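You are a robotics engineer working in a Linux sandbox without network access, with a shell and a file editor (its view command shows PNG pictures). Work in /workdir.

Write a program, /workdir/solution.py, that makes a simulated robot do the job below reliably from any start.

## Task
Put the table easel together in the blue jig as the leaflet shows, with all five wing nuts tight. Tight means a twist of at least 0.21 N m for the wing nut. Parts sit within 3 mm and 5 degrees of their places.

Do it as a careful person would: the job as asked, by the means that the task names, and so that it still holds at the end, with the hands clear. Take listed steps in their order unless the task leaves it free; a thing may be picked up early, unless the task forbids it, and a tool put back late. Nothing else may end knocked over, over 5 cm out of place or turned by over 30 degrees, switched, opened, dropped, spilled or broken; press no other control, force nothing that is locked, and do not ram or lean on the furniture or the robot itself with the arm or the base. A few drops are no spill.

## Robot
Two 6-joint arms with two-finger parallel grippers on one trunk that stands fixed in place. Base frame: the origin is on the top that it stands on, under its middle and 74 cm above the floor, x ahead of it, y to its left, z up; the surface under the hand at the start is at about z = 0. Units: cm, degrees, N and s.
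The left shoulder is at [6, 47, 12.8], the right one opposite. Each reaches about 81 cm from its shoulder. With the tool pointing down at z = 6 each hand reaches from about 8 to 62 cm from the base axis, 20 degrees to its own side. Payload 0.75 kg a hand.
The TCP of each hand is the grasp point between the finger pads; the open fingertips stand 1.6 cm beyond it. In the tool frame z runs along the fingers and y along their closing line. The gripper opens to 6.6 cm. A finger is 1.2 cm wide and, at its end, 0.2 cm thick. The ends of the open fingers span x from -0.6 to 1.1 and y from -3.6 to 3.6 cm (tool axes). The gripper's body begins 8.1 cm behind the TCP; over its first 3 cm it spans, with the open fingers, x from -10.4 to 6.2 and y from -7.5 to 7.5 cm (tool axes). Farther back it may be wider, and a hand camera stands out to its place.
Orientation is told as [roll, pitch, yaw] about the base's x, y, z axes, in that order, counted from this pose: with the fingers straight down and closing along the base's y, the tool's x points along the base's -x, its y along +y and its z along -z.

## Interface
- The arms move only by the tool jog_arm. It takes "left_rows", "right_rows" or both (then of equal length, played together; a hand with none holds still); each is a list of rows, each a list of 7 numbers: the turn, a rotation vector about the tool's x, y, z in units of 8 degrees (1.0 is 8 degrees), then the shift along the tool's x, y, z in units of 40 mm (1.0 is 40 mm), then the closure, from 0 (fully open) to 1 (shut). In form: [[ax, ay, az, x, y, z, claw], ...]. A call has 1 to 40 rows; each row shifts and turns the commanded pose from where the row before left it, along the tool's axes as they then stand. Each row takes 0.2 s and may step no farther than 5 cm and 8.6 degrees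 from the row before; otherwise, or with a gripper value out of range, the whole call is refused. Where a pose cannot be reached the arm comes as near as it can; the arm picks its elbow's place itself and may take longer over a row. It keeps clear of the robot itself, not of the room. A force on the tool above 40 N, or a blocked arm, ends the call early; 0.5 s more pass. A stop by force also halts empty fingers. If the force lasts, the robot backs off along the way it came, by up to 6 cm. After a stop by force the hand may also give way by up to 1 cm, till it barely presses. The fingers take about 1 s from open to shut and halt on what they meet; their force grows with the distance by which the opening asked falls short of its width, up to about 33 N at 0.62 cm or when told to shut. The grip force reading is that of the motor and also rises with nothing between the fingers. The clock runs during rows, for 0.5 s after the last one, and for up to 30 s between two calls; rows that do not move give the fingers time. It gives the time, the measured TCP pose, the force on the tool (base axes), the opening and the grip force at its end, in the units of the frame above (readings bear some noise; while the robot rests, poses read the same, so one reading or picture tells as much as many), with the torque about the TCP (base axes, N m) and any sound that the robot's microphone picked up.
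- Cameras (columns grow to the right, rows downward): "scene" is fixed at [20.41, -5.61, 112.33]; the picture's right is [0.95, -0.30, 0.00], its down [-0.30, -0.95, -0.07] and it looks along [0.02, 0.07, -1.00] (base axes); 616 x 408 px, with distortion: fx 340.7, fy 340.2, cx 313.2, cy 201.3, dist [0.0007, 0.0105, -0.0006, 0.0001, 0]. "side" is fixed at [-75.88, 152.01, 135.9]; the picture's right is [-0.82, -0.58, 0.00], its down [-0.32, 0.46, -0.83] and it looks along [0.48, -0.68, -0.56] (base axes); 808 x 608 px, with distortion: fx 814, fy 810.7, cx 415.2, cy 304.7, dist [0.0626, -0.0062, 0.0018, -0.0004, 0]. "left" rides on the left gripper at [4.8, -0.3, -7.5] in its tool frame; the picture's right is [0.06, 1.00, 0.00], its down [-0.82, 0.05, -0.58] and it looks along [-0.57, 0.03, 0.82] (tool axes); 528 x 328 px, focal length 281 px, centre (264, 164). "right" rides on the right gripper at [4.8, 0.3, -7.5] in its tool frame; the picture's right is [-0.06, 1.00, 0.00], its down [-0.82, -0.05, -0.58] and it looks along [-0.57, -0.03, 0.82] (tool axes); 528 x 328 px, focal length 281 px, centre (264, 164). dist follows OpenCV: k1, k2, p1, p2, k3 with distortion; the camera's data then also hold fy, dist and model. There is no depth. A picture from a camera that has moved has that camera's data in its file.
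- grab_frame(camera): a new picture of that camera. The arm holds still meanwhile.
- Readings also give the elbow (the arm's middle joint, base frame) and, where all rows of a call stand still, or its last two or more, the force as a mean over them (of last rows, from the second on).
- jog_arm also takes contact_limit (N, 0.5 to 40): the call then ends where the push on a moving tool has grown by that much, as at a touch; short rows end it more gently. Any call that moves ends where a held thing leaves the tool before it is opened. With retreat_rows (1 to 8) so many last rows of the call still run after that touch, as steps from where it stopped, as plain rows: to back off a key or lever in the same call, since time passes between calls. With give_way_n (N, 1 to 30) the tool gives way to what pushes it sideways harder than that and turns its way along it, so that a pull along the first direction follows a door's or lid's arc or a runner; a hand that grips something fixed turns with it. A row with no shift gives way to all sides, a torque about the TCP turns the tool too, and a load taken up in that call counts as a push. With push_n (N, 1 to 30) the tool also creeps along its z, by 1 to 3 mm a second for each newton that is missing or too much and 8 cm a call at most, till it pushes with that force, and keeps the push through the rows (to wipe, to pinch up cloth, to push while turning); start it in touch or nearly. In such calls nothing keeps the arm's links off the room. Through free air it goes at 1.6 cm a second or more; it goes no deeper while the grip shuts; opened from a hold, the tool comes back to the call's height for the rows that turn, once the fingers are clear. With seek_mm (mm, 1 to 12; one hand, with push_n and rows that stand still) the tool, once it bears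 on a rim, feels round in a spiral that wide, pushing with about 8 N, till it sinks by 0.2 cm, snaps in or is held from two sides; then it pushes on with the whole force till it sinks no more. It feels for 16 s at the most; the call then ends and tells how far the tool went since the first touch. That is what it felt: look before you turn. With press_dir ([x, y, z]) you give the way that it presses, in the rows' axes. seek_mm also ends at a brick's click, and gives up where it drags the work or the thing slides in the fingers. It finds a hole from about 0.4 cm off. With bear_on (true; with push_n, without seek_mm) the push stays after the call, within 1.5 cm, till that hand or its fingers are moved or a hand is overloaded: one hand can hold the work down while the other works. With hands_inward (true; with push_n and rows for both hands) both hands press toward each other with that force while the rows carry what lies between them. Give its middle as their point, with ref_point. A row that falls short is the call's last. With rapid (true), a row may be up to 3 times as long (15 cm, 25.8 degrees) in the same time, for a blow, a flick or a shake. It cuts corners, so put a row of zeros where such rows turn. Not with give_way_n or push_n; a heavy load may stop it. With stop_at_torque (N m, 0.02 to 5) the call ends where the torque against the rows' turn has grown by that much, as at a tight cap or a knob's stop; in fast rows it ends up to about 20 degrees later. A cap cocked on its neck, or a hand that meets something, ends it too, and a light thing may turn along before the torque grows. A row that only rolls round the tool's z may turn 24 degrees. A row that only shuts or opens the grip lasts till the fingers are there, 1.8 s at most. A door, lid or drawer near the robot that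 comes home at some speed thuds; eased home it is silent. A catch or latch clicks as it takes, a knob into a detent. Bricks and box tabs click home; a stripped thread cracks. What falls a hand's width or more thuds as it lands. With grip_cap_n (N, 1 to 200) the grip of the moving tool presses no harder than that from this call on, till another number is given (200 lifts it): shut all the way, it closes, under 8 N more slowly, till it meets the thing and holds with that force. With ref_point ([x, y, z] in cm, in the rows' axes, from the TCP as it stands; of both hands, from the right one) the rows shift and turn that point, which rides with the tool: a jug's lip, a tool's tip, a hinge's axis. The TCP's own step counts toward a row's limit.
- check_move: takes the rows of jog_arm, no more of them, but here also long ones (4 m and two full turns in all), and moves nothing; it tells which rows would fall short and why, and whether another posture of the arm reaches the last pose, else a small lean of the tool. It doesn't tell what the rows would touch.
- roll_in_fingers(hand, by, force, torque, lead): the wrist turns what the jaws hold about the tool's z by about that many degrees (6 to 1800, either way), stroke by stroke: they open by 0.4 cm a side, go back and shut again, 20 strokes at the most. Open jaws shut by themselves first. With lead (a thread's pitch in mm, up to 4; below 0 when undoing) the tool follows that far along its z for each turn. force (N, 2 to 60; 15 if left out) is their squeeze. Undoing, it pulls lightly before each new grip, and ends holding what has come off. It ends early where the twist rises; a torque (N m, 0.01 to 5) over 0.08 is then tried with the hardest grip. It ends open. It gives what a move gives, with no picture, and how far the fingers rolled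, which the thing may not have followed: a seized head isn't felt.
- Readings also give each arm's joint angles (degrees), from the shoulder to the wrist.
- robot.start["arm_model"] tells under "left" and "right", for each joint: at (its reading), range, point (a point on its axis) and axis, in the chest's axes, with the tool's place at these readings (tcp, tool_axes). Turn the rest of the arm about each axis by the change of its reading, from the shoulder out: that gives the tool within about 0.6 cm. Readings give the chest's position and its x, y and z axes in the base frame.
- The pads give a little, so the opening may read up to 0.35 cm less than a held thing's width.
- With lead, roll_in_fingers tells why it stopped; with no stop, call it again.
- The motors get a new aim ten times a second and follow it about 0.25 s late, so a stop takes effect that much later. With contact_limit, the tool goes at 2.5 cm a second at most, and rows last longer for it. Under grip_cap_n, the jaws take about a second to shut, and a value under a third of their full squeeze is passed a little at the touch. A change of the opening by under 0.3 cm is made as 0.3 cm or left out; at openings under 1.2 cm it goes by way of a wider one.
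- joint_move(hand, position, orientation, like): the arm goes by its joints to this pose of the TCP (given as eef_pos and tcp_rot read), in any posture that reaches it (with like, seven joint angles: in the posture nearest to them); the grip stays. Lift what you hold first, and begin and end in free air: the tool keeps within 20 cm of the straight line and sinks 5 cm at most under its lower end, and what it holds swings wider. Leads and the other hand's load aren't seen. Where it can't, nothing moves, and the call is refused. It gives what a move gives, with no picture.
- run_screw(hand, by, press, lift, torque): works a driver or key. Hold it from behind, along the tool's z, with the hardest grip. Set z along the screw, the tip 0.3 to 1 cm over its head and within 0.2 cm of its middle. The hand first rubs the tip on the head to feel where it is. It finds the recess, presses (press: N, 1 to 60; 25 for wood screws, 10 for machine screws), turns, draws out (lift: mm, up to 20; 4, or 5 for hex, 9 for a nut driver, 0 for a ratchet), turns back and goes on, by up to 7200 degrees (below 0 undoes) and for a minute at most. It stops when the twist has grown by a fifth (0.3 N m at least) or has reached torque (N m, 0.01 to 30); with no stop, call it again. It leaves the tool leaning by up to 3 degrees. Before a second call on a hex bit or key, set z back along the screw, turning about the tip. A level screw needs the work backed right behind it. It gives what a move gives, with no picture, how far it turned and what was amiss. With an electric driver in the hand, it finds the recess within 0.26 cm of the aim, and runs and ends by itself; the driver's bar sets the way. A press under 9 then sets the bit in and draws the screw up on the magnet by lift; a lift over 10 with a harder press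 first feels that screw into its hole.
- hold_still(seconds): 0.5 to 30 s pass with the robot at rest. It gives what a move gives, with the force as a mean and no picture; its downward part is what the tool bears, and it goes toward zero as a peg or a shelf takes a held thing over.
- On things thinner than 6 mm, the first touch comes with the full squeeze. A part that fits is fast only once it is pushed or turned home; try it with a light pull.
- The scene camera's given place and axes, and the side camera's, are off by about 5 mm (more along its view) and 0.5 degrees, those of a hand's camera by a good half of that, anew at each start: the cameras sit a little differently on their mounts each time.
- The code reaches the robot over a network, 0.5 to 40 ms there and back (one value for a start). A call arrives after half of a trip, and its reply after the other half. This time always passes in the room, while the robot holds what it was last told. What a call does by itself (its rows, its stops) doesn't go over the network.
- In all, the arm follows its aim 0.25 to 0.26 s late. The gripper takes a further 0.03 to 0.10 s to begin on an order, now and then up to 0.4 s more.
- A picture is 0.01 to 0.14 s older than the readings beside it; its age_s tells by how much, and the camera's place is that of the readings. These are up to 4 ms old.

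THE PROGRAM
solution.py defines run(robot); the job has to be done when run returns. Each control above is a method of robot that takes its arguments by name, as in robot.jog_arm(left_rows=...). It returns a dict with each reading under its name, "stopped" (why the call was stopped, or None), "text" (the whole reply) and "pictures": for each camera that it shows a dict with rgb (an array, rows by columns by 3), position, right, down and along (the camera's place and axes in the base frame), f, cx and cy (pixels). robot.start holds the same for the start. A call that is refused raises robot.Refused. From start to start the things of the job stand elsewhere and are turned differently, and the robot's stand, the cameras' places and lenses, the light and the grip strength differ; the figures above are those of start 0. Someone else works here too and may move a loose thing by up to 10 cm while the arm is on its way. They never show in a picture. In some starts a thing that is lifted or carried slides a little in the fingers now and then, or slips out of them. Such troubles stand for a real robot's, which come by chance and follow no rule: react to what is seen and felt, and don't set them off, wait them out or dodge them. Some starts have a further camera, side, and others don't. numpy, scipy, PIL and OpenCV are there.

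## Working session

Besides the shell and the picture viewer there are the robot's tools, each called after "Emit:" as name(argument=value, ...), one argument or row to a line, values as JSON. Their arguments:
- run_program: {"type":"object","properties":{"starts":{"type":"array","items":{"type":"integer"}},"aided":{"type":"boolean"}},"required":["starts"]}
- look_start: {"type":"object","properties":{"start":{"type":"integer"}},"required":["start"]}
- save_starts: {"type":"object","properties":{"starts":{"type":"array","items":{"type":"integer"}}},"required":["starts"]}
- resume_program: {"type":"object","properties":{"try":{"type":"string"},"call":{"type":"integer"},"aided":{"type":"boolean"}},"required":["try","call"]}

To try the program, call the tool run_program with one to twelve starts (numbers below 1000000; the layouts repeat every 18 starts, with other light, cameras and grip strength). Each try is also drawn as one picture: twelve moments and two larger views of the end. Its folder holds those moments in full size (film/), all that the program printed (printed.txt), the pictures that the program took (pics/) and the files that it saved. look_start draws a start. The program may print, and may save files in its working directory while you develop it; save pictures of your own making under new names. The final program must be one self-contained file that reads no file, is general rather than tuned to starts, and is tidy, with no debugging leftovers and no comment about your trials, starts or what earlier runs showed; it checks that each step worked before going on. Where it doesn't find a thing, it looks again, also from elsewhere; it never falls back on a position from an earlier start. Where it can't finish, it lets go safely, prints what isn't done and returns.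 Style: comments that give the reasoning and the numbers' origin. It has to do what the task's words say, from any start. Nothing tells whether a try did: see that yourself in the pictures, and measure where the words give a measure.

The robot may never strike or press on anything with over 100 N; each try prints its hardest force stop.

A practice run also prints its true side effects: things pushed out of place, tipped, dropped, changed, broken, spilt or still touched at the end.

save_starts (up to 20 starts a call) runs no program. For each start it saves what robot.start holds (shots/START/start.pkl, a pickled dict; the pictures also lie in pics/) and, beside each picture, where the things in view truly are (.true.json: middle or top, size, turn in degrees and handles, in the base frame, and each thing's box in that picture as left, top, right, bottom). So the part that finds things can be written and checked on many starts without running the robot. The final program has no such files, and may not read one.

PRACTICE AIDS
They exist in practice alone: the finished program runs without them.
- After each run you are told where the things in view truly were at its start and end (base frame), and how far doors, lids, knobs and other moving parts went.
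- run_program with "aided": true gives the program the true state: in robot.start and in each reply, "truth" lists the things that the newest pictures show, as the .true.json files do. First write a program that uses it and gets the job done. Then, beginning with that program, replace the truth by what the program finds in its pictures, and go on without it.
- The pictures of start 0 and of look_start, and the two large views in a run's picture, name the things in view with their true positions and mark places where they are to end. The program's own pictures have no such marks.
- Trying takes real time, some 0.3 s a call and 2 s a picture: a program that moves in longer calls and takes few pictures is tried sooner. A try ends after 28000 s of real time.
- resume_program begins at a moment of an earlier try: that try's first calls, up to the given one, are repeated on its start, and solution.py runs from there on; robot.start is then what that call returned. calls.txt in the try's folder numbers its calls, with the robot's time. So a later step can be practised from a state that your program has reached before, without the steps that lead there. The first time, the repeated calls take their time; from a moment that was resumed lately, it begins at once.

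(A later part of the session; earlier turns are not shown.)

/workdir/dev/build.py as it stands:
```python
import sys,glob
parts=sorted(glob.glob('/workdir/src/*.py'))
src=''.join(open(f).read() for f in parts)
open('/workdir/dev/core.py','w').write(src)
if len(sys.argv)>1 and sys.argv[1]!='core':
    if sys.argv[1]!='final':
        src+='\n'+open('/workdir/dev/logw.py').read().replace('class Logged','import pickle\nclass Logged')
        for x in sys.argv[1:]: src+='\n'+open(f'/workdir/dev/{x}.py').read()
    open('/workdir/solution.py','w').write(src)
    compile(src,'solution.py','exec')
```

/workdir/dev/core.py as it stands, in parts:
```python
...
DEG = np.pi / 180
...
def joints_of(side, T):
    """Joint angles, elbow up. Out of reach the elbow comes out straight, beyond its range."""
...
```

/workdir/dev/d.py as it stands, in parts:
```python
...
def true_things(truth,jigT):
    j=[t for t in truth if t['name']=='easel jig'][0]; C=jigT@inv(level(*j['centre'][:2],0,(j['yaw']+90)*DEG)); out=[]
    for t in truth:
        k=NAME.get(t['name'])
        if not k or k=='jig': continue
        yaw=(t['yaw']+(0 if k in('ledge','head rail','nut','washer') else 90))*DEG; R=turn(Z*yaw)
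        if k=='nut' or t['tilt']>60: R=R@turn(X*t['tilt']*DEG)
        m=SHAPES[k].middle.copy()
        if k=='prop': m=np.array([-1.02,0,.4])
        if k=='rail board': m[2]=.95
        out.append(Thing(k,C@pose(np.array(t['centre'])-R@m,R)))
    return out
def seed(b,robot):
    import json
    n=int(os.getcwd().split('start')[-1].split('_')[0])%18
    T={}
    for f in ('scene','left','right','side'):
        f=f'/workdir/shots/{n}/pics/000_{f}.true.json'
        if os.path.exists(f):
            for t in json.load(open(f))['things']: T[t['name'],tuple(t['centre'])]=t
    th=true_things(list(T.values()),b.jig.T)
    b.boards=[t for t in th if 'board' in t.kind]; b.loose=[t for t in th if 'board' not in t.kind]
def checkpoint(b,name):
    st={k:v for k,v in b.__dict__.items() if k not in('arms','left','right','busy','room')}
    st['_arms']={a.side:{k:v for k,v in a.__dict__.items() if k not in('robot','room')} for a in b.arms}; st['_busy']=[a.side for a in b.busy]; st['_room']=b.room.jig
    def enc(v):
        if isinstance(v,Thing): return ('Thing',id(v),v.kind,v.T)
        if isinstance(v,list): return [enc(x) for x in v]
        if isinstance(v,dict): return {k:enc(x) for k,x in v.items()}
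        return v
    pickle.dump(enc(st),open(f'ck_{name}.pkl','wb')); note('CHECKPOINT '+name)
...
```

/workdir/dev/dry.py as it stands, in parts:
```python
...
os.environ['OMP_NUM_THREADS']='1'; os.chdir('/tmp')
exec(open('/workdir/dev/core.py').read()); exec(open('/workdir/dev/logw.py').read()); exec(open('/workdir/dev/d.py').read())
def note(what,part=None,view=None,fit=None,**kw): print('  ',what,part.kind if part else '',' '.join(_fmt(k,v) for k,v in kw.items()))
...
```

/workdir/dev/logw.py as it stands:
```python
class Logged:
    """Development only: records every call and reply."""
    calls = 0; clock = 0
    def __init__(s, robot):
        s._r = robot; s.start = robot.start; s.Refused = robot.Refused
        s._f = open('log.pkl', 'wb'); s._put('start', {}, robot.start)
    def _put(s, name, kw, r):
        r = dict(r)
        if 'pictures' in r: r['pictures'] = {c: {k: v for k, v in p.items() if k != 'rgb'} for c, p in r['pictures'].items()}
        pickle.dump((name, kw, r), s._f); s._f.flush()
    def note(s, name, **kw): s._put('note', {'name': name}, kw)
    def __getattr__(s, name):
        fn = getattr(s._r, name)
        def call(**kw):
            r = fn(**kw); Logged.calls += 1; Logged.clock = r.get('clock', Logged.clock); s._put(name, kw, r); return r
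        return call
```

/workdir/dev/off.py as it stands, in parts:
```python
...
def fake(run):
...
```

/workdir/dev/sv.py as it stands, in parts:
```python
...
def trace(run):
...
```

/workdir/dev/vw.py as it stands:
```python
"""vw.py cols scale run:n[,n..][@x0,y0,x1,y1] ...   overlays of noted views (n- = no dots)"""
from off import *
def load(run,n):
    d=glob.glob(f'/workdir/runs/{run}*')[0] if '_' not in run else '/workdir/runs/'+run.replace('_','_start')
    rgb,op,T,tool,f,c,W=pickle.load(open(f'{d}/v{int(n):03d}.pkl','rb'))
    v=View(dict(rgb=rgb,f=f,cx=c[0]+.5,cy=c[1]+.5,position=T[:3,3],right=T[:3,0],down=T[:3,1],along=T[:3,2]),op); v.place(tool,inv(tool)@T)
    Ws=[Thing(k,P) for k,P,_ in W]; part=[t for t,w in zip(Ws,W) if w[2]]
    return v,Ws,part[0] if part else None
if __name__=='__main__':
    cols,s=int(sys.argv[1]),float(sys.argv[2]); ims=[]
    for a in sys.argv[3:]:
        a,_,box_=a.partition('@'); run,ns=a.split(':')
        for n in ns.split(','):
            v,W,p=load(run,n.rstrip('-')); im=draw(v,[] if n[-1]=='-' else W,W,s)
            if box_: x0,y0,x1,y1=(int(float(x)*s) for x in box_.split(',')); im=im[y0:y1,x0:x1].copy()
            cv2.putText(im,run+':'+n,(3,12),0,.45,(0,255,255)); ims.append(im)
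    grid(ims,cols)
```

```bash
cd /workdir && python - <<'E'
s=open('dev/d.py').read()
a=s.index('def seed('); b=s.index('def checkpoint')
s=s[:a]+'''def layout_truth(n):
    import json,glob
    T={}
    for f in glob.glob(f'/workdir/shots/{n}/pics/000_*.true.json'):
        for t in json.load(open(f))['things']: T[t['name'],tuple(t['centre'])]=t
    if n==7:
        for t in pickle.load(open('/workdir/dev/truth7.pkl','rb')): T[t['name'],tuple(t['centre'])]=t
    return list(T.values())
def seed(b,robot):
    th=true_things(layout_truth(int(os.getcwd().split('start')[-1].split('_')[0])%18),b.jig.T)
    b.boards=[t for t in th if 'board' in t.kind]; b.loose=[t for t in th if 'board' not in t.kind]
'''+s[b:]
open('dev/d.py','w').write(s)
s=open('dev/dry.py').read()
a=s.index("    for f in ('scene'"); b=s.index("    j=[t for")
s=s[:a]+"    T=dict(enumerate(layout_truth(n)))\n"+s[b:]
open('dev/dry.py','w').write(s)
E
cd dev && python -c "
from off import *
pickle.dump(fake('/workdir/runs/009_start7')[2],open('truth7.pkl','wb'))" && cd .. && python dev/build.py d e1 && python dev/dry.py | tail -11
```

```text
0 p:ledg r0.1  p:head r0.1  s:leg l0.2@-0,0,2  p:leg r0.1  p:leg l0.1  p:mast l0.1  p:prop l0.1  0s
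1 p:ledg r0.1  p:head r0.1  s:leg l0.2@-0,0,2  p:leg r0.1  p:leg l0.1  p:mast l0.1  p:prop l0.1  0s
2 p:ledg r0.1  p:head r0.1  s:leg l0.3@-21,0,1  p:leg r0.1  p:leg l0.1  p:mast l0.4  p:prop l0.9  0s
3 p:ledg r0.1  p:head r0.1  s:leg l0.3@-21,0,1  p:leg r0.1  p:leg l0.1  p:mast l0.4  p:prop l0.9  0s
4 p:ledg r0.1  p:head r0.2  s:leg l0.2@-19,0,1  p:leg r0.1  p:leg l0.3  p:mast l0.1  s:prop l0.4@-0,0,7  p:prop r0.1  1s
5 p:ledg r0.1  p:head r0.3  s:leg l0.2@-0,0,2  p:leg r0.1  p:leg l0.1  p:mast l0.1  p:prop l0.1  0s
6 p:ledg r0.1  p:head r0.1  s:leg l0.2@-0,0,2  p:leg r0.1  p:leg l0.1  p:mast l0.1  p:prop l0.1  0s
7 ValueError('matmul: Input operand 1 does not have enough dimensions (has 0, gufunc core with signature (n?,k),(k,m?)->(n?,m?) requires 1)')0s
8 p:ledg r0.1  p:head r0.1  s:leg l0.2@-0,0,2  p:leg r0.1  p:leg l0.1  p:mast l0.1  p:prop l0.1  0s
9 p:ledg r0.1  p:head r0.1  s:leg l0.4@-0,0,2  p:leg r0.1  p:leg l0.1  p:mast l0.1  s:prop l0.9@-0,0,7  p:prop r0.1  1sTraceback (most recent call last):
  File "/workdir/dev/dry.py", line 16, in <module>
    b=make(n); t0=time.time(); print(n,end=' ')
  File "/workdir/dev/dry.py", line 10, in make
    j=[t for t in T.values() if t['name']=='easel jig'][0]; b.jig=Thing('jig',level(*j['centre'][:2],0)); b.room.jig=b.jig.T[:2,3]
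      ~~~~~~~~~~~~~~~~~~~~~~~~~~~~~~~~~~~~~~~~~~~~~~~~~^^^
IndexError: list index out of range
```

```bash
cd /workdir && python - <<'E'
s=open('dev/d.py').read()
s=s.replace("    return list(T.values())\n","""    if not any(k[0]=='easel jig' for k in T): T[0]=dict(name='easel jig',yaw=-90,tilt=0,centre=(35.5,-6.6,2) if n in(2,3,7,16) else (35.5,-1.6,2) if n in(4,13,15,17) else (25.5,-6.6,2) if n in(9,10,14) else (30.5,-1.6,2))
    return list(T.values())
""")
open('dev/d.py','w').write(s)
E
python dev/build.py d e1 && python dev/dry.py | tail -8
```

```text
10 p:ledg r0.1  p:head r0.1  s:leg l0.4@-0,0,2  p:leg r0.1  p:leg l0.1  p:mast l0.4  p:prop l0.2  0s
11 p:ledg r0.1  p:head r0.1  s:leg l0.2@-0,0,2  p:leg r0.1  p:leg l0.1  p:mast l0.1  p:prop l0.1  0s
12 p:ledg r0.1  p:head r0.1  s:leg l0.2@-0,0,2  p:leg r0.1  p:leg l0.1  p:mast l0.1  p:prop l0.1  0s
13 p:ledg r0.1  p:head r0.2  s:leg l0.3@-0,0,2  p:leg r0.1  p:leg l0.1  p:mast l0.1  p:prop l0.2  0s
14 p:ledg r0.1  p:head r0.1  s:leg l0.4@-0,0,2  p:leg r0.1  p:leg l0.1  p:mast l0.1  p:prop l0.2  0s
15 p:ledg r0.1  p:head r0.2  s:leg l0.3@-0,0,2  p:leg r0.1  p:leg l0.1  p:mast l0.1  p:prop l0.2  1s
16 p:ledg r0.1  p:head r0.1  s:leg l0.2@-21,0,1  p:leg r0.1  p:leg l0.1  p:mast l0.4  p:prop l0.9  1s
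17 p:ledg r0.1  p:head r0.2  s:leg l0.2@-19,0,1  p:leg r0.1  p:leg l0.1  p:mast l0.1  p:prop l0.2  1s
```

Emit:
run_program(
  starts=[2,4,9,11],
  aided=true,
)

```text
start 2: the program ran to its end; ended at 224 s after 175 calls; force stops 1, the hardest at 46 N; side effects: none; picture: runs/014_start2/film.png
truly, at the start (base frame, cm): picture ledge middle [38.0, -31.1, 3.8], turned 0.0 degrees; head rail middle [37.6, -49.5, 3.0], turned 2.0 degrees; easel leg middle [32.1, 37.2, 1.7], turned -98.0 degrees; easel leg middle [35.5, 28.3, 1.7], turned -98.0 degrees; easel mast middle [34.9, 22.7, 1.7], turned -98.0 degrees; hinged prop middle [43.9, 15.9, 1.5], turned -98.0 degrees; thick washer middle [47.0, -45.1, 2.1], turned -90.0 degrees; wing nut middle [20.2, -34.1, 0.5], turned -169.0 degrees; wing nut middle [50.4, -52.1, 0.9], turned -148.0 degrees; wing nut middle [48.1, -41.4, 1.6], turned -179.0 degrees; wing nut middle [29.0, -43.0, 1.6], turned -114.0 degrees; wing nut middle [48.7, -24.3, 0.5], turned 32.0 degrees; easel jig middle [35.5, -6.6, 2.4], turned -90.0 degrees; prop leg middle [31.9, 17.4, 1.6], turned to 0.0 degrees (shut 0.0, open 30.0); rail board middle [38.0, -39.1, 1.0], turned -90.0 degrees; leg board middle [35.2, 25.5, 0.6], turned -98.0 degrees
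truly, at the end (base frame, cm): picture ledge middle [26.5, -6.6, 4.3], turned 90.0 degrees; head rail middle [44.5, -6.6, 5.7], turned -90.0 degrees; easel leg middle [32.1, 37.2, 1.7], turned -98.0 degrees; easel leg middle [16.4, -6.4, 0.6], turned 0.0 degrees; easel mast middle [34.9, 22.7, 1.7], turned -98.0 degrees; hinged prop middle [43.9, 15.9, 1.5], turned -98.0 degrees; thick washer middle [47.0, -45.1, 2.1], turned -90.0 degrees; wing nut middle [20.2, -34.1, 0.5], turned -169.0 degrees; wing nut middle [50.4, -52.1, 0.9], turned -148.0 degrees; wing nut middle [48.1, -41.4, 1.6], turned -179.0 degrees; wing nut middle [29.0, -43.0, 1.6], turned -114.0 degrees; wing nut middle [48.7, -24.3, 0.5], turned 32.0 degrees; easel jig middle [35.5, -6.6, 2.4], turned -90.0 degrees; rail board middle [38.0, -39.1, 1.0], turned -90.0 degrees; prop leg middle [31.9, 17.4, 1.6], turned to 0.0 degrees (shut 0.0, open 30.0); leg board middle [35.2, 25.5, 0.6], turned -98.0 degrees
truly, parts that move: prop leg turns from 0 (shut) to 30 (open) degrees: 0 at the start, 0 to 0 on the way, 0 at the end

start 4: the program ran to its end; ended at 449 s after 362 calls; force stops 0; side effects: none; picture: runs/014_start4/film.png
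truly, at the start (base frame, cm): picture ledge middle [35.3, -20.1, 2.7], turned 1.0 degrees; head rail middle [51.9, -28.6, 3.0], turned -16.0 degrees; easel leg middle [34.5, 36.8, 1.7], turned 91.0 degrees; easel leg middle [35.9, 31.0, 1.7], turned -83.0 degrees; easel mast middle [36.7, 25.4, 1.7], turned -83.0 degrees; hinged prop middle [42.6, 21.7, 1.5], turned 98.0 degrees; thick washer middle [47.0, -40.1, 2.1], turned -90.0 degrees; wing nut middle [23.2, -27.1, 0.9], turned 55.0 degrees; wing nut middle [37.4, -37.5, 1.6], turned 10.0 degrees; wing nut middle [38.1, -44.1, 1.6], turned 52.0 degrees; wing nut middle [43.3, -45.3, 1.4], turned 67.0 degrees; wing nut middle [46.8, -44.2, 1.6], turned 106.0 degrees; easel jig middle [35.5, -1.6, 2.4], turned -90.0 degrees; rail board middle [38.0, -34.1, 1.0], turned -90.0 degrees; leg board middle [36.3, 28.2, 0.6], turned -83.0 degrees; easel leaflet middle [64.6, -0.9, 13.3], turned -91.0 degrees
truly, at the end (base frame, cm): picture ledge middle [26.5, -1.6, 4.3], turned 90.0 degrees; head rail middle [44.5, -1.6, 5.7], turned 90.0 degrees; easel leg middle [33.9, 6.3, 5.6], turned -100.0 degrees; easel leg middle [33.9, -9.5, 5.6], turned -80.0 degrees; easel mast middle [38.4, -1.5, 5.6], turned -90.0 degrees; hinged prop middle [43.7, 22.5, 1.5], turned 99.0 degrees; thick washer middle [47.0, -40.1, 2.1], turned -90.0 degrees; wing nut middle [23.2, -27.1, 0.9], turned 55.0 degrees; wing nut middle [37.4, -37.5, 1.6], turned 10.0 degrees; wing nut middle [38.1, -44.1, 1.6], turned 52.0 degrees; wing nut middle [43.3, -45.3, 1.4], turned 67.0 degrees; wing nut middle [46.8, -44.2, 1.6], turned 106.0 degrees; prop leg middle [55.7, 24.5, 1.6], turned to 0.0 degrees (shut 0.0, open 30.0); leg board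 middle [36.3, 28.2, 0.6], turned -83.0 degrees; blue team shirt middle [65.4, 37.0, 3.1], its own corners (two of the hem, then the upper outer ends) [[68.6, 38.2, 0.9], [66.0, 38.8, 0.1], [59.6, 45.7, 0.1], [68.1, 27.1, 0.2]], the middle of its top edge [61.0, 35.4, 0.2], 21% lying open; rail board middle [38.0, -34.1, 1.0], turned -90.0 degrees
truly, parts that move: prop leg turns from 0 (shut) to 30 (open) degrees: 0 at the start, 0 to 0 on the way, 0 at the end

start 9: the program ran to its end; ended at 861 s after 805 calls; force stops 0; side effects: none; picture: runs/014_start9/film.png
truly, at the start (base frame, cm): picture ledge middle [20.0, -27.7, 3.8], turned 157.0 degrees; head rail middle [28.0, -36.3, 3.0], turned 0.0 degrees; easel leg middle [26.1, 36.7, 1.7], turned -92.0 degrees; easel leg middle [25.9, 31.1, 1.7], turned -92.0 degrees; easel mast middle [25.8, 25.5, 1.7], turned -92.0 degrees; hinged prop middle [38.6, 19.2, 1.5], turned 98.0 degrees; thick washer middle [37.0, -45.1, 2.1], turned -90.0 degrees; wing nut middle [16.2, -35.8, 1.6], turned 94.0 degrees; wing nut middle [33.5, -41.7, 1.6], turned 63.0 degrees; wing nut middle [31.6, -48.1, 1.6], turned -110.0 degrees; wing nut middle [24.0, -42.2, 1.6], turned -119.0 degrees; wing nut middle [39.0, -40.7, 1.6], turned 126.0 degrees; easel jig middle [25.5, -6.6, 2.4], turned -90.0 degrees; easel leaflet middle [55.1, -7.4, 13.3], turned -93.0 degrees; rail board middle [28.0, -39.1, 1.0], turned -90.0 degrees; leg board middle [25.8, 28.3, 0.6], turned -92.0 degrees
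truly, at the end (base frame, cm): picture ledge middle [16.5, -6.6, 4.3], turned 90.0 degrees; head rail middle [34.5, -6.6, 5.7], turned 90.0 degrees; easel leg middle [23.9, 1.2, 5.6], turned -100.0 degrees; easel leg middle [26.9, -24.7, 1.0], turned -135.0 degrees; easel mast middle [28.4, -6.6, 5.6], turned -90.0 degrees; hinged prop middle [32.8, -6.7, 7.7], turned -91.0 degrees; thick washer middle [37.0, -45.1, 2.1], turned -90.0 degrees; wing nut middle [16.2, -35.8, 1.6], turned 94.0 degrees; wing nut middle [33.5, -41.7, 1.6], turned 63.0 degrees; wing nut middle [31.6, -48.1, 1.6], turned -110.0 degrees; wing nut middle [24.0, -42.2, 1.6], turned -119.0 degrees; wing nut middle [39.0, -40.7, 1.6], turned 126.0 degrees; rail board middle [28.0, -39.1, 1.0], turned -90.0 degrees; leg board middle [25.8, 28.3, 0.6], turned -92.0 degrees; blue team shirt middle [55.4, 32.0, 3.1], its own corners (two of the hem, then the upper outer ends) [[58.6, 33.2, 0.9], [56.0, 33.8, 0.1], [49.6, 40.7, 0.1], [58.1, 22.1, 0.1]], the middle of its top edge [51.0, 30.4, 0.2], 21% lying open; prop leg middle [20.7, -6.6, 7.0], turned to 0.7 degrees (shut 0.0, open 30.0)
truly, parts that move: prop leg turns from 0 (shut) to 30 (open) degrees: -0 at the start, -0 to 0.7 on the way, 0.7 at the end

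start 11: the program ran to its end; ended at 481 s after 407 calls; force stops 0; side effects: none; picture: runs/014_start11/film.png
truly, at the start (base frame, cm): picture ledge middle [33.1, -23.4, 3.8], turned 1.0 degrees; head rail middle [36.3, -27.0, 3.0], turned 1.0 degrees; easel leg middle [31.9, 37.0, 1.7], turned -90.0 degrees; easel leg middle [31.9, 31.4, 1.7], turned -90.0 degrees; easel mast middle [32.1, 25.8, 1.7], turned -90.0 degrees; hinged prop middle [42.0, 20.2, 1.5], turned -90.0 degrees; thick washer middle [42.3, -37.2, 2.1], turned -89.0 degrees; wing nut middle [17.5, -35.7, 0.9], turned 86.0 degrees; wing nut middle [26.5, -37.6, 1.6], turned 159.0 degrees; wing nut middle [33.2, -37.1, 1.6], turned 129.0 degrees; wing nut middle [36.3, -41.9, 1.6], turned 68.0 degrees; wing nut middle [40.2, -31.5, 1.6], turned 85.0 degrees; easel jig middle [30.5, -1.6, 2.4], turned -90.0 degrees; prop leg middle [29.8, 20.2, 1.6], turned to 0.0 degrees (shut 0.0, open 30.0); easel leaflet middle [60.5, -6.1, 13.3], turned -91.0 degrees; rail board middle [33.2, -31.4, 1.0], turned -89.0 degrees
truly, at the end (base frame, cm): picture ledge middle [21.5, -1.6, 4.3], turned 90.0 degrees; head rail middle [39.5, -1.6, 5.7], turned -90.0 degrees; easel leg middle [28.9, 6.3, 5.6], turned -100.0 degrees; easel leg middle [28.9, -9.4, 5.6], turned -80.0 degrees; easel mast middle [30.9, 34.3, 1.7], turned -98.0 degrees; hinged prop middle [38.5, -1.5, 5.5], turned -90.0 degrees; thick washer middle [42.3, -37.2, 2.1], turned -89.0 degrees; wing nut middle [17.5, -35.7, 0.9], turned 86.0 degrees; wing nut middle [26.5, -37.6, 1.6], turned 159.0 degrees; wing nut middle [33.2, -37.1, 1.6], turned 129.0 degrees; wing nut middle [36.3, -41.9, 1.6],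 turned 68.0 degrees; wing nut middle [40.2, -31.5, 1.6], turned 85.0 degrees; rail board middle [33.2, -31.4, 1.0], turned -89.0 degrees; leg board middle [32.0, 28.6, 0.6], turned -90.0 degrees; blue team shirt middle [60.4, 37.0, 3.1], its own corners (two of the hem, then the upper outer ends) [[63.6, 38.2, 0.9], [61.0, 38.8, 0.1], [54.6, 45.7, 0.1], [63.1, 27.1, 0.2]], the middle of its top edge [56.0, 35.4, 0.2], 21% lying open; prop leg middle [26.4, -1.5, 6.2], turned to 0.0 degrees (shut 0.0, open 30.0)
truly, parts that move: prop leg turns from 0 (shut) to 30 (open) degrees: 0 at the start, 0 to 0 on the way, 0 at the end
```

```bash
cd /workdir && sed -n '/plan head/,$p' runs/014_start4/notes.txt | cut -c1-150; tail -8 runs/014_start2/notes.txt | cut -c1-200
```

```text
[84|114s] plan head rail cost=0.18 at=-1.61,0.00,1.92 z=0.17,-0.00,-0.98 open=4.00 arm=right
[86|117s] pick head rail 0.68/125 #8 moved=0.04,0.04,0.17,-0.10,0.19,0.40
[102|133s] gripped short=0.02 opening=2.08 miss=0.00,0.04,0.09,0.02,0.20,0.20
[106|147s] held head rail 0.58/76 #9 G=0.18,-0.01,-0.07,0.15,0.46,-0.06
[106|147s] jig 0.58/52 #10 moved=-0.17,-0.43,0.08,-0.00,-0.02,0.69 off=-0.31,-0.45,-3.96,0.07,0.04,0.57
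[109|149s] held head rail 0.66/70 #11 G=0.07,-0.00,-0.08,0.14,0.42,-0.02
[109|149s] jig 0.60/47 #12 moved=0.03,0.08,0.05,0.01,-0.02,-0.01 off=0.06,0.02,-1.53,0.65,-0.81,0.29
[128|167s] lowered short=0.26 miss=-0.08,-0.21,-0.26,-0.84,0.89,-0.12 force=9.60,9.80,9.90
[134|178s] jig 0.96/173 #13 moved=-0.07,0.06,0.05,0.01,-0.05,0.09
[134|178s] jig 0.98/125 #14 moved=0.01,0.09,-0.00,-0.02,0.00,0.03
[134|178s] placed head rail 0.78/132 off=-0.05,0.07,0.08,-0.20,1.58,-0.12
[134|178s] CHECKPOINT rails 
[134|178s] stage leg cost=0.20 at=-19.00,-0.00,0.44 arm=left
[137|188s] pick leg 0.55/115 #15 moved=0.27,-0.20,0.12,0.00,-0.27,0.12
[154|204s] gripped short=-0.04 opening=1.89 miss=-0.02,0.11,0.05,0.31,-0.10,0.32
[168|223s] laid short=0.57
[169|225s] plan leg cost=0.10 at=-15.47,0.00,1.92 z=0.00,0.00,-1.00 open=3.80 arm=right
[172|233s] pick leg 0.39/145 #16 moved=-0.21,-0.23,-0.00,-0.64,0.03,0.35
[189|249s] gripped short=-0.05 opening=1.89 miss=0.03,0.02,0.21,-0.02,0.36,0.15
[192|255s] held leg 0.79/61 #17 G=-0.03,-0.04,-0.20,-0.02,-1.14,0.14
[192|255s] jig 0.92/116 #18 moved=0.04,0.31,-0.05,0.01,-0.04,-0.13 off=-0.02,0.54,-4.89,0.82,1.37,-0.07
[204|265s] held leg 0.80/55 #19 G=0.07,0.01,-0.06,-0.00,-0.27,-0.06
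[204|265s] jig 0.90/124 #20 moved=0.05,0.02,-0.02,0.00,-0.05,-0.05 off=0.04,0.04,-2.94,-0.31,0.62,-0.01
[220|280s] lowered short=0.12 miss=-0.01,0.04,-0.12,-0.48,0.39,-0.01 force=2.10,2.70,10.90
[226|288s] jig 0.91/413 #21 moved=-0.19,0.09,0.01,0.01,0.05,0.23
[226|288s] jig 0.83/312 #22 moved=-0.23,-0.09,0.05,-0.01,0.03,-0.01
[226|288s] placed leg 0.82/196 off=0.09,-0.06,0.11,0.54,0.11,0.02
[226|288s] plan leg cost=0.40 at=-15.19,0.00,1.92 z=-0.17,0.00,-0.98 open=3.80 arm=left
[229|297s] pick leg 0.61/137 #23 moved=0.32,-0.42,-0.10,0.01,-0.88,0.47
[246|314s] gripped short=-0.00 opening=1.89 miss=0.00,0.04,0.11,0.16,-0.19,0.21
[249|322s] held leg 0.87/45 #24 G=0.08,0.05,0.06,0.05,-0.25,-0.15
[249|322s] jig 0.66/141 #25 moved=0.17,0.10,-0.04,0.00,0.05,-0.35 off=0.14,-0.08,-5.15,0.17,0.63,-0.37
[261|332s] held leg 0.80/45 #26 G=0.00,-0.00,-0.04,0.00,-0.35,0.04
[261|332s] jig 0.88/100 #27 moved=0.04,-0.01,0.03,0.01,0.03,-0.10 off=0.01,-0.05,-2.78,0.47,0.66,-0.13
[278|348s] lowered short=0.10 miss=-0.02,0.12,-0.10,0.53,0.03,0.20 force=1.00,-2.20,11.70
[284|359s] jig 0.69/356 #28 moved=0.07,0.19,-0.13,0.05,-0.05,-0.02
[284|359s] jig 0.87/227 #29 moved=-0.21,-0.09,-0.04,0.03,0.01,-0.14
[284|359s] placed leg 0.59/149 off=0.09,-0.11,0.34,0.10,-0.53,-0.07
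[284|359s] CHECKPOINT legs 
[284|359s] plan mast cost=0.10 at=-15.22,0.00,1.92 z=0.00,0.00,-1.00 open=4.00 arm=left
[286|362s] pick mast 0.77/179 #30 moved=-0.05,-0.00,-0.00,-0.14,1.26,0.16
[303|378s] gripped short=-0.03 opening=2.08 miss=0.06,0.09,0.16,0.05,0.29,-0.05
[306|384s] held mast 0.91/64 #31 G=-0.23,0.02,0.02,0.03,-1.05,-0.06
[306|384s] jig 0.70/188 #32 moved=-0.04,0.03,-0.13,0.01,0.01,-0.03 off=-0.19,0.01,-5.81,0.32,1.29,-0.11
[316|392s] held mast 0.88/56 #33 G=-0.07,0.00,0.02,-0.00,0.14,-0.02
[316|392s] jig 0.68/189 #34 moved=0.02,-0.01,0.02,-0.01,-0.01,0.04 off=-0.03,0.05,-3.35,-0.01,-0.11,-0.07
[336|411s] lowered short=0.28 miss=-0.03,0.03,-0.28,0.71,0.10,-0.01 force=2.70,-5.20,9.80
[342|422s] jig 0.70/304 #35 moved=-0.01,0.05,0.05,0.04,-0.06,0.01
[342|422s] jig 0.79/197 #36 moved=-0.23,-0.22,0.05,0.04,0.02,-0.23
[342|422s] placed mast 0.83/168 off=0.12,0.00,0.27,0.34,1.03,-0.47
[342|422s] stage prop cost=0.45 at=0.00,25.00,1.68 arm=left
[344|430s] pick prop 0.93/116 #37 moved=0.02,-0.45,-0.00,0.04,-0.24,0.97
[360|445s] gripped short=-0.08 opening=1.66 miss=0.02,-0.04,0.09,0.31,-0.40,-0.15
Traceback (most recent call last):
  File "solution.py", line 931, in carry
    arm.go(*route, there, step=2.5)
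    ~~~~~~^^^^^^^^^^^^^^^^^^^^^^^^^
  File "solution.py", line 620, in go
    self.follow(aims[1:])
    ~~~~~~~~~~~^^^^^^^^^^
  File "solution.py", line 602, in follow
    raise Trouble(f"the {self.side} arm was stopped: {stopped}")
<run_path>.Trouble: the left arm was stopped: stopped in row 7 (left hand): the held thing left the tool; the commanded pose is now the measured one
[362|449s] end real=626.67
    ~~~~~~^^^^^^^^^^^^^^^^^^^^^^^^^
  File "solution.py", line 620, in go
    self.follow(aims[1:])
    ~~~~~~~~~~~^^^^^^^^^^
  File "solution.py", line 602, in follow
    raise Trouble(f"the {self.side} arm was stopped: {stopped}")
<run_path>.Trouble: the right arm was stopped: stopped in row 6 (right hand): the force on the tool passed its limit at 46 N (the readings are from after the stop) (hand on the other arm); the command
[175|224s] end real=299.62
```

```bash
cd /workdir && grep -v ' jig ' runs/014_start2/notes.txt | sed -n '/stage/,/Trace/p' | cut -c1-130; echo; grep -v ' jig ' runs/014_start9/notes.txt | sed -n '/stage leg/,$p' | grep -v 'held' | cut -c1-130; echo;  grep -v ' jig ' runs/014_start11/notes.txt | sed -n '/plan mast/,$p' | cut -c1-130
```

```text
[133|170s] stage leg cost=0.22 at=-19.00,-0.00,0.35 arm=left
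[136|179s] pick leg 0.55/120 #15 moved=-0.34,0.06,0.11,0.04,0.08,0.51
[153|195s] gripped short=-0.05 opening=1.89 miss=0.02,-0.01,0.16,0.14,0.11,-0.15
[167|213s] laid short=0.37
[168|215s] plan leg cost=1.45 at=-15.47,0.00,1.92 z=0.00,0.00,-1.00 open=3.80 arm=right
[171|219s] pick leg 0.58/77 #16 moved=-0.45,0.19,0.00,0.02,-0.13,-0.18
[173|221s] gripped short=14.20 opening=0.00 miss=-5.58,9.61,-14.16,0.23,0.44,25.86
Traceback (most recent call last):

[278|303s] stage leg cost=0.39 at=-0.00,-0.00,2.16 arm=left
[281|310s] pick leg 0.54/112 #35 moved=-0.59,-0.20,0.11,0.01,-0.31,0.21
[297|325s] gripped short=-0.03 opening=1.89 miss=-0.02,0.01,0.10,0.37,0.05,0.03
[313|345s] laid short=0.10
[314|347s] plan leg cost=0.10 at=-15.47,0.00,1.92 z=0.00,0.00,-1.00 open=3.80 arm=right
[317|356s] pick leg 0.77/153 #36 moved=-0.81,0.07,0.30,0.36,0.16,-0.38
[333|371s] gripped short=-0.06 opening=1.89 miss=0.00,-0.03,0.08,0.47,0.04,0.10
[354|392s] lowered short=2.36 miss=-0.11,-0.03,-2.36,-0.74,0.60,0.29 force=2.70,2.40,15.30
[388|423s] lowered short=0.54 miss=-0.02,-0.07,-0.54,-0.70,0.00,-0.16 force=-1.50,-3.80,22.20
[413|446s] lowered short=2.46 miss=-0.08,-0.14,-2.46,-0.89,0.28,-0.12 force=0.70,3.90,20.10
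[445|476s] lowered short=0.59 miss=0.03,-0.09,-0.59,-0.61,-0.09,-0.03 force=-3.30,-2.30,16.80
[466|495s] lowered short=2.51 miss=-0.14,-0.05,-2.51,-0.58,0.29,0.04 force=0.60,1.80,14.50
[486|512s] lowered short=2.46 miss=-0.08,-0.10,-2.46,-0.75,0.47,-0.07 force=-0.30,0.80,11.90
[493|522s] placed leg 0.13/208 off=-0.12,-0.15,-0.26,0.04,0.78,-0.17
[493|522s] plan leg cost=0.16 at=-15.19,0.00,1.92 z=-0.17,0.00,-0.98 open=3.80 arm=left
[496|527s] pick leg 0.58/142 #63 moved=-0.71,-0.26,-0.03,0.02,0.45,0.39
[512|543s] gripped short=0.01 opening=1.89 miss=0.09,-0.00,0.11,0.08,0.16,0.30
[544|575s] lowered short=0.34 miss=-0.07,0.10,-0.34,0.85,0.48,-0.05 force=-0.70,3.80,11.70
[550|585s] placed leg 0.58/151 off=0.03,-0.07,0.66,0.02,-1.50,-0.21
[550|585s] CHECKPOINT legs 
[550|585s] plan mast cost=0.10 at=-15.22,0.00,1.92 z=0.00,0.00,-1.00 open=4.00 arm=left
[552|588s] pick mast 0.67/169 #70 moved=-0.73,0.00,-0.02,0.07,1.34,0.65
[569|604s] gripped short=-0.07 opening=2.10 miss=0.01,-0.07,0.16,0.02,0.11,0.02
[599|635s] lowered short=0.44 miss=-0.09,0.08,-0.44,0.81,0.42,-0.19 force=1.90,-11.60,11.20
[605|647s] placed mast 0.76/154 off=0.04,0.09,0.49,0.30,0.65,-0.25
[605|647s] stage prop cost=1.01 at=0.01,25.00,1.82 arm=left
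[607|654s] pick prop 0.88/84 #77 moved=-0.31,0.16,0.24,-0.24,0.85,0.73
[625|671s] gripped short=-0.12 opening=1.71 miss=0.03,0.05,0.19,-0.06,0.40,0.10
[640|695s] laid short=0.40
[641|697s] plan prop cost=0.17 at=-9.97,0.00,2.03 z=0.17,0.00,-0.98 open=3.68 arm=left
[643|699s] pick prop 0.92/98 #78 moved=-0.26,-0.06,-0.14,-0.10,0.62,0.60
[660|715s] gripped short=-0.07 opening=1.68 miss=-0.00,-0.05,0.11,0.05,0.30,0.01
[683|739s] lowered short=0.66 miss=-0.05,0.03,-0.66,-0.02,0.19,-0.20 force=3.90,-15.20,8.50
[710|764s] lowered short=0.68 miss=0.02,0.05,-0.68,0.04,0.06,0.28 force=3.10,-14.70,9.80
[731|783s] lowered short=0.66 miss=-0.05,0.14,-0.66,0.12,0.37,-0.00 force=2.50,-16.10,9.60
[752|803s] lowered short=0.65 miss=-0.06,0.15,-0.65,0.25,0.10,-0.24 force=5.00,-17.30,8.90
[774|823s] lowered short=0.67 miss=0.05,0.01,-0.67,0.51,0.34,-0.03 force=5.10,-15.10,9.20
[797|844s] lowered short=0.67 miss=-0.05,0.13,-0.67,0.29,0.49,0.55 force=4.70,-16.00,11.00
[804|857s] placed prop 0.70/134 off=-0.11,-0.52,0.59,0.21,-1.49,-1.59
[804|857s] CHECKPOINT slats 
[805|861s] end real=1359.48

[288|349s] plan mast cost=0.10 at=-15.22,0.00,1.92 z=0.00,0.00,-1.00 open=4.00 arm=left
[290|352s] pick mast 0.57/175 #30 moved=-0.12,-0.08,0.21,0.02,-0.04,0.29
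[307|368s] gripped short=-0.02 opening=0.00 miss=0.02,0.01,0.07,0.47,0.23,0.05
[310|374s] held mast 0.07/44 #31 G=0.22,-0.01,-0.02,-0.01,-0.33,0.03
[323|386s] held mast 0.05/37 #33 G=-0.00,0.01,-0.01,-0.01,-0.07,-0.10
[343|404s] lowered short=-0.12 miss=0.02,-0.04,0.12,0.36,0.62,0.24 force=0.30,-2.10,2.80
[349|415s] placed mast 0.04/159 off=0.28,0.04,-0.02,-0.01,-1.16,0.15
[349|415s] plan prop cost=0.10 at=-9.67,0.00,1.92 z=0.00,0.00,-1.00 open=3.68 arm=left
[351|418s] pick prop 0.95/103 #37 moved=0.19,0.11,0.05,-0.08,0.11,0.30
[369|435s] gripped short=-0.13 opening=1.68 miss=0.05,0.02,0.14,0.42,0.12,0.53
[372|441s] held prop 0.95/77 #38 G=-0.07,0.08,-0.04,0.06,-1.03,-0.32
[385|452s] held prop 0.96/67 #40 G=-0.05,-0.01,0.02,0.03,-0.38,0.10
[400|467s] lowered short=-0.11 miss=0.01,-0.06,0.11,-0.01,0.27,0.18 force=1.70,-4.50,2.70
[406|477s] placed prop 0.88/68 off=-0.06,0.08,-0.37,-0.23,1.02,0.10
[406|477s] CHECKPOINT slats 
[407|481s] end real=665.09
```

```bash
cd /workdir && python dev/vw.py 3 1 014_4:19,33,35,36,37 014_9:79 && python - <<'E'
import sys; sys.path.insert(0,'/workdir/dev')
from sv import *
for e in trace('/workdir/runs/014_start2'):
    if e['n'] in (168,169,170): print(e['n'],len(e['rows']),e['aim'][:3,3],e['read'][:3,3],joints_of(e['s'],e['aim'])/DEG,e['r']['text'][:420])
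E
```

```text
168 6 [16.75 -6.12  4.13] [16.73 -5.83  2.74] [-78.36  44.42 -33.02  -0.54  80.02   8.29] clock: 215.2
left_eef_pos: [16.73, -5.83, 2.74]
left_tcp_rot: [-0.5, 3.0, -86.3]
left_force: [1.6, -2.9, -6.8]
left_ft_torque: [-0.28, 0.0, 0.02]
left_opening: 3.19
left_grip_force: 0.1
left_joint angles: [78.5, 46.1, 0.0, 56.7, 0.1, 80.3, -7.9]
left_elbow: [11.07, 21.8, 29.28]
right_eef_pos: [30.72, -36.07, 23.77]
right_tcp_rot: [-1.2, -0.6, 21.1]
right_force: [-0.3, 0.6, -0.6]
right_ft_torque: [0.0, -0.01, -0.03]
r
169 21 [30.96 36.03 23.74] [16.67 -5.73 19.75] [-23.39 -15.72  14.94  -0.45  91.88  -6.64] clock: 216.9
left_eef_pos: [16.67, -5.73, 19.75]
left_tcp_rot: [-0.3, 1.2, -86.5]
left_force: [-2.3, 7.8, -1.5]
left_ft_torque: [-0.25, -0.06, 0.01]
left_opening: 3.19
left_grip_force: 0.1
left_joint angles: [78.5, 50.8, 0.0, 14.4, 0.1, 116.1, -8.0]
left_elbow: [11.41, 20.5, 27.2]
left hand out of reach, approached as far as the arm can: row 6 (row 6: the arm is stretched; short by 0.4 cm and 0.0 degrees)
right_eef_p
170 14 [ 16.54 -10.85   5.95] [ 21.49 -20.39  15.65] [ 74.48  10.93  19.51  -1.6   58.96 -16.41] clock: 218.9
left_eef_pos: [16.65, -5.75, 19.79]
left_tcp_rot: [-0.3, 1.2, -86.6]
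left_force: [-0.6, 6.3, -0.9]
left_ft_torque: [-0.3, -0.11, 0.04]
left_opening: 3.19
left_grip_force: 0.1
left_joint angles: [78.6, 51.1, 0.0, 13.7, 0.1, 116.4, -8.0]
left_elbow: [11.39, 20.39, 27.0]
right_eef_pos: [21.49, -20.39, 15.65]
right_tcp_rot: [-2.0, -0.3, 65.2]
right_force: [-3.3, -5.2, -1.7]
right_ft_torque: [-0.12, 0.19, -0.
```

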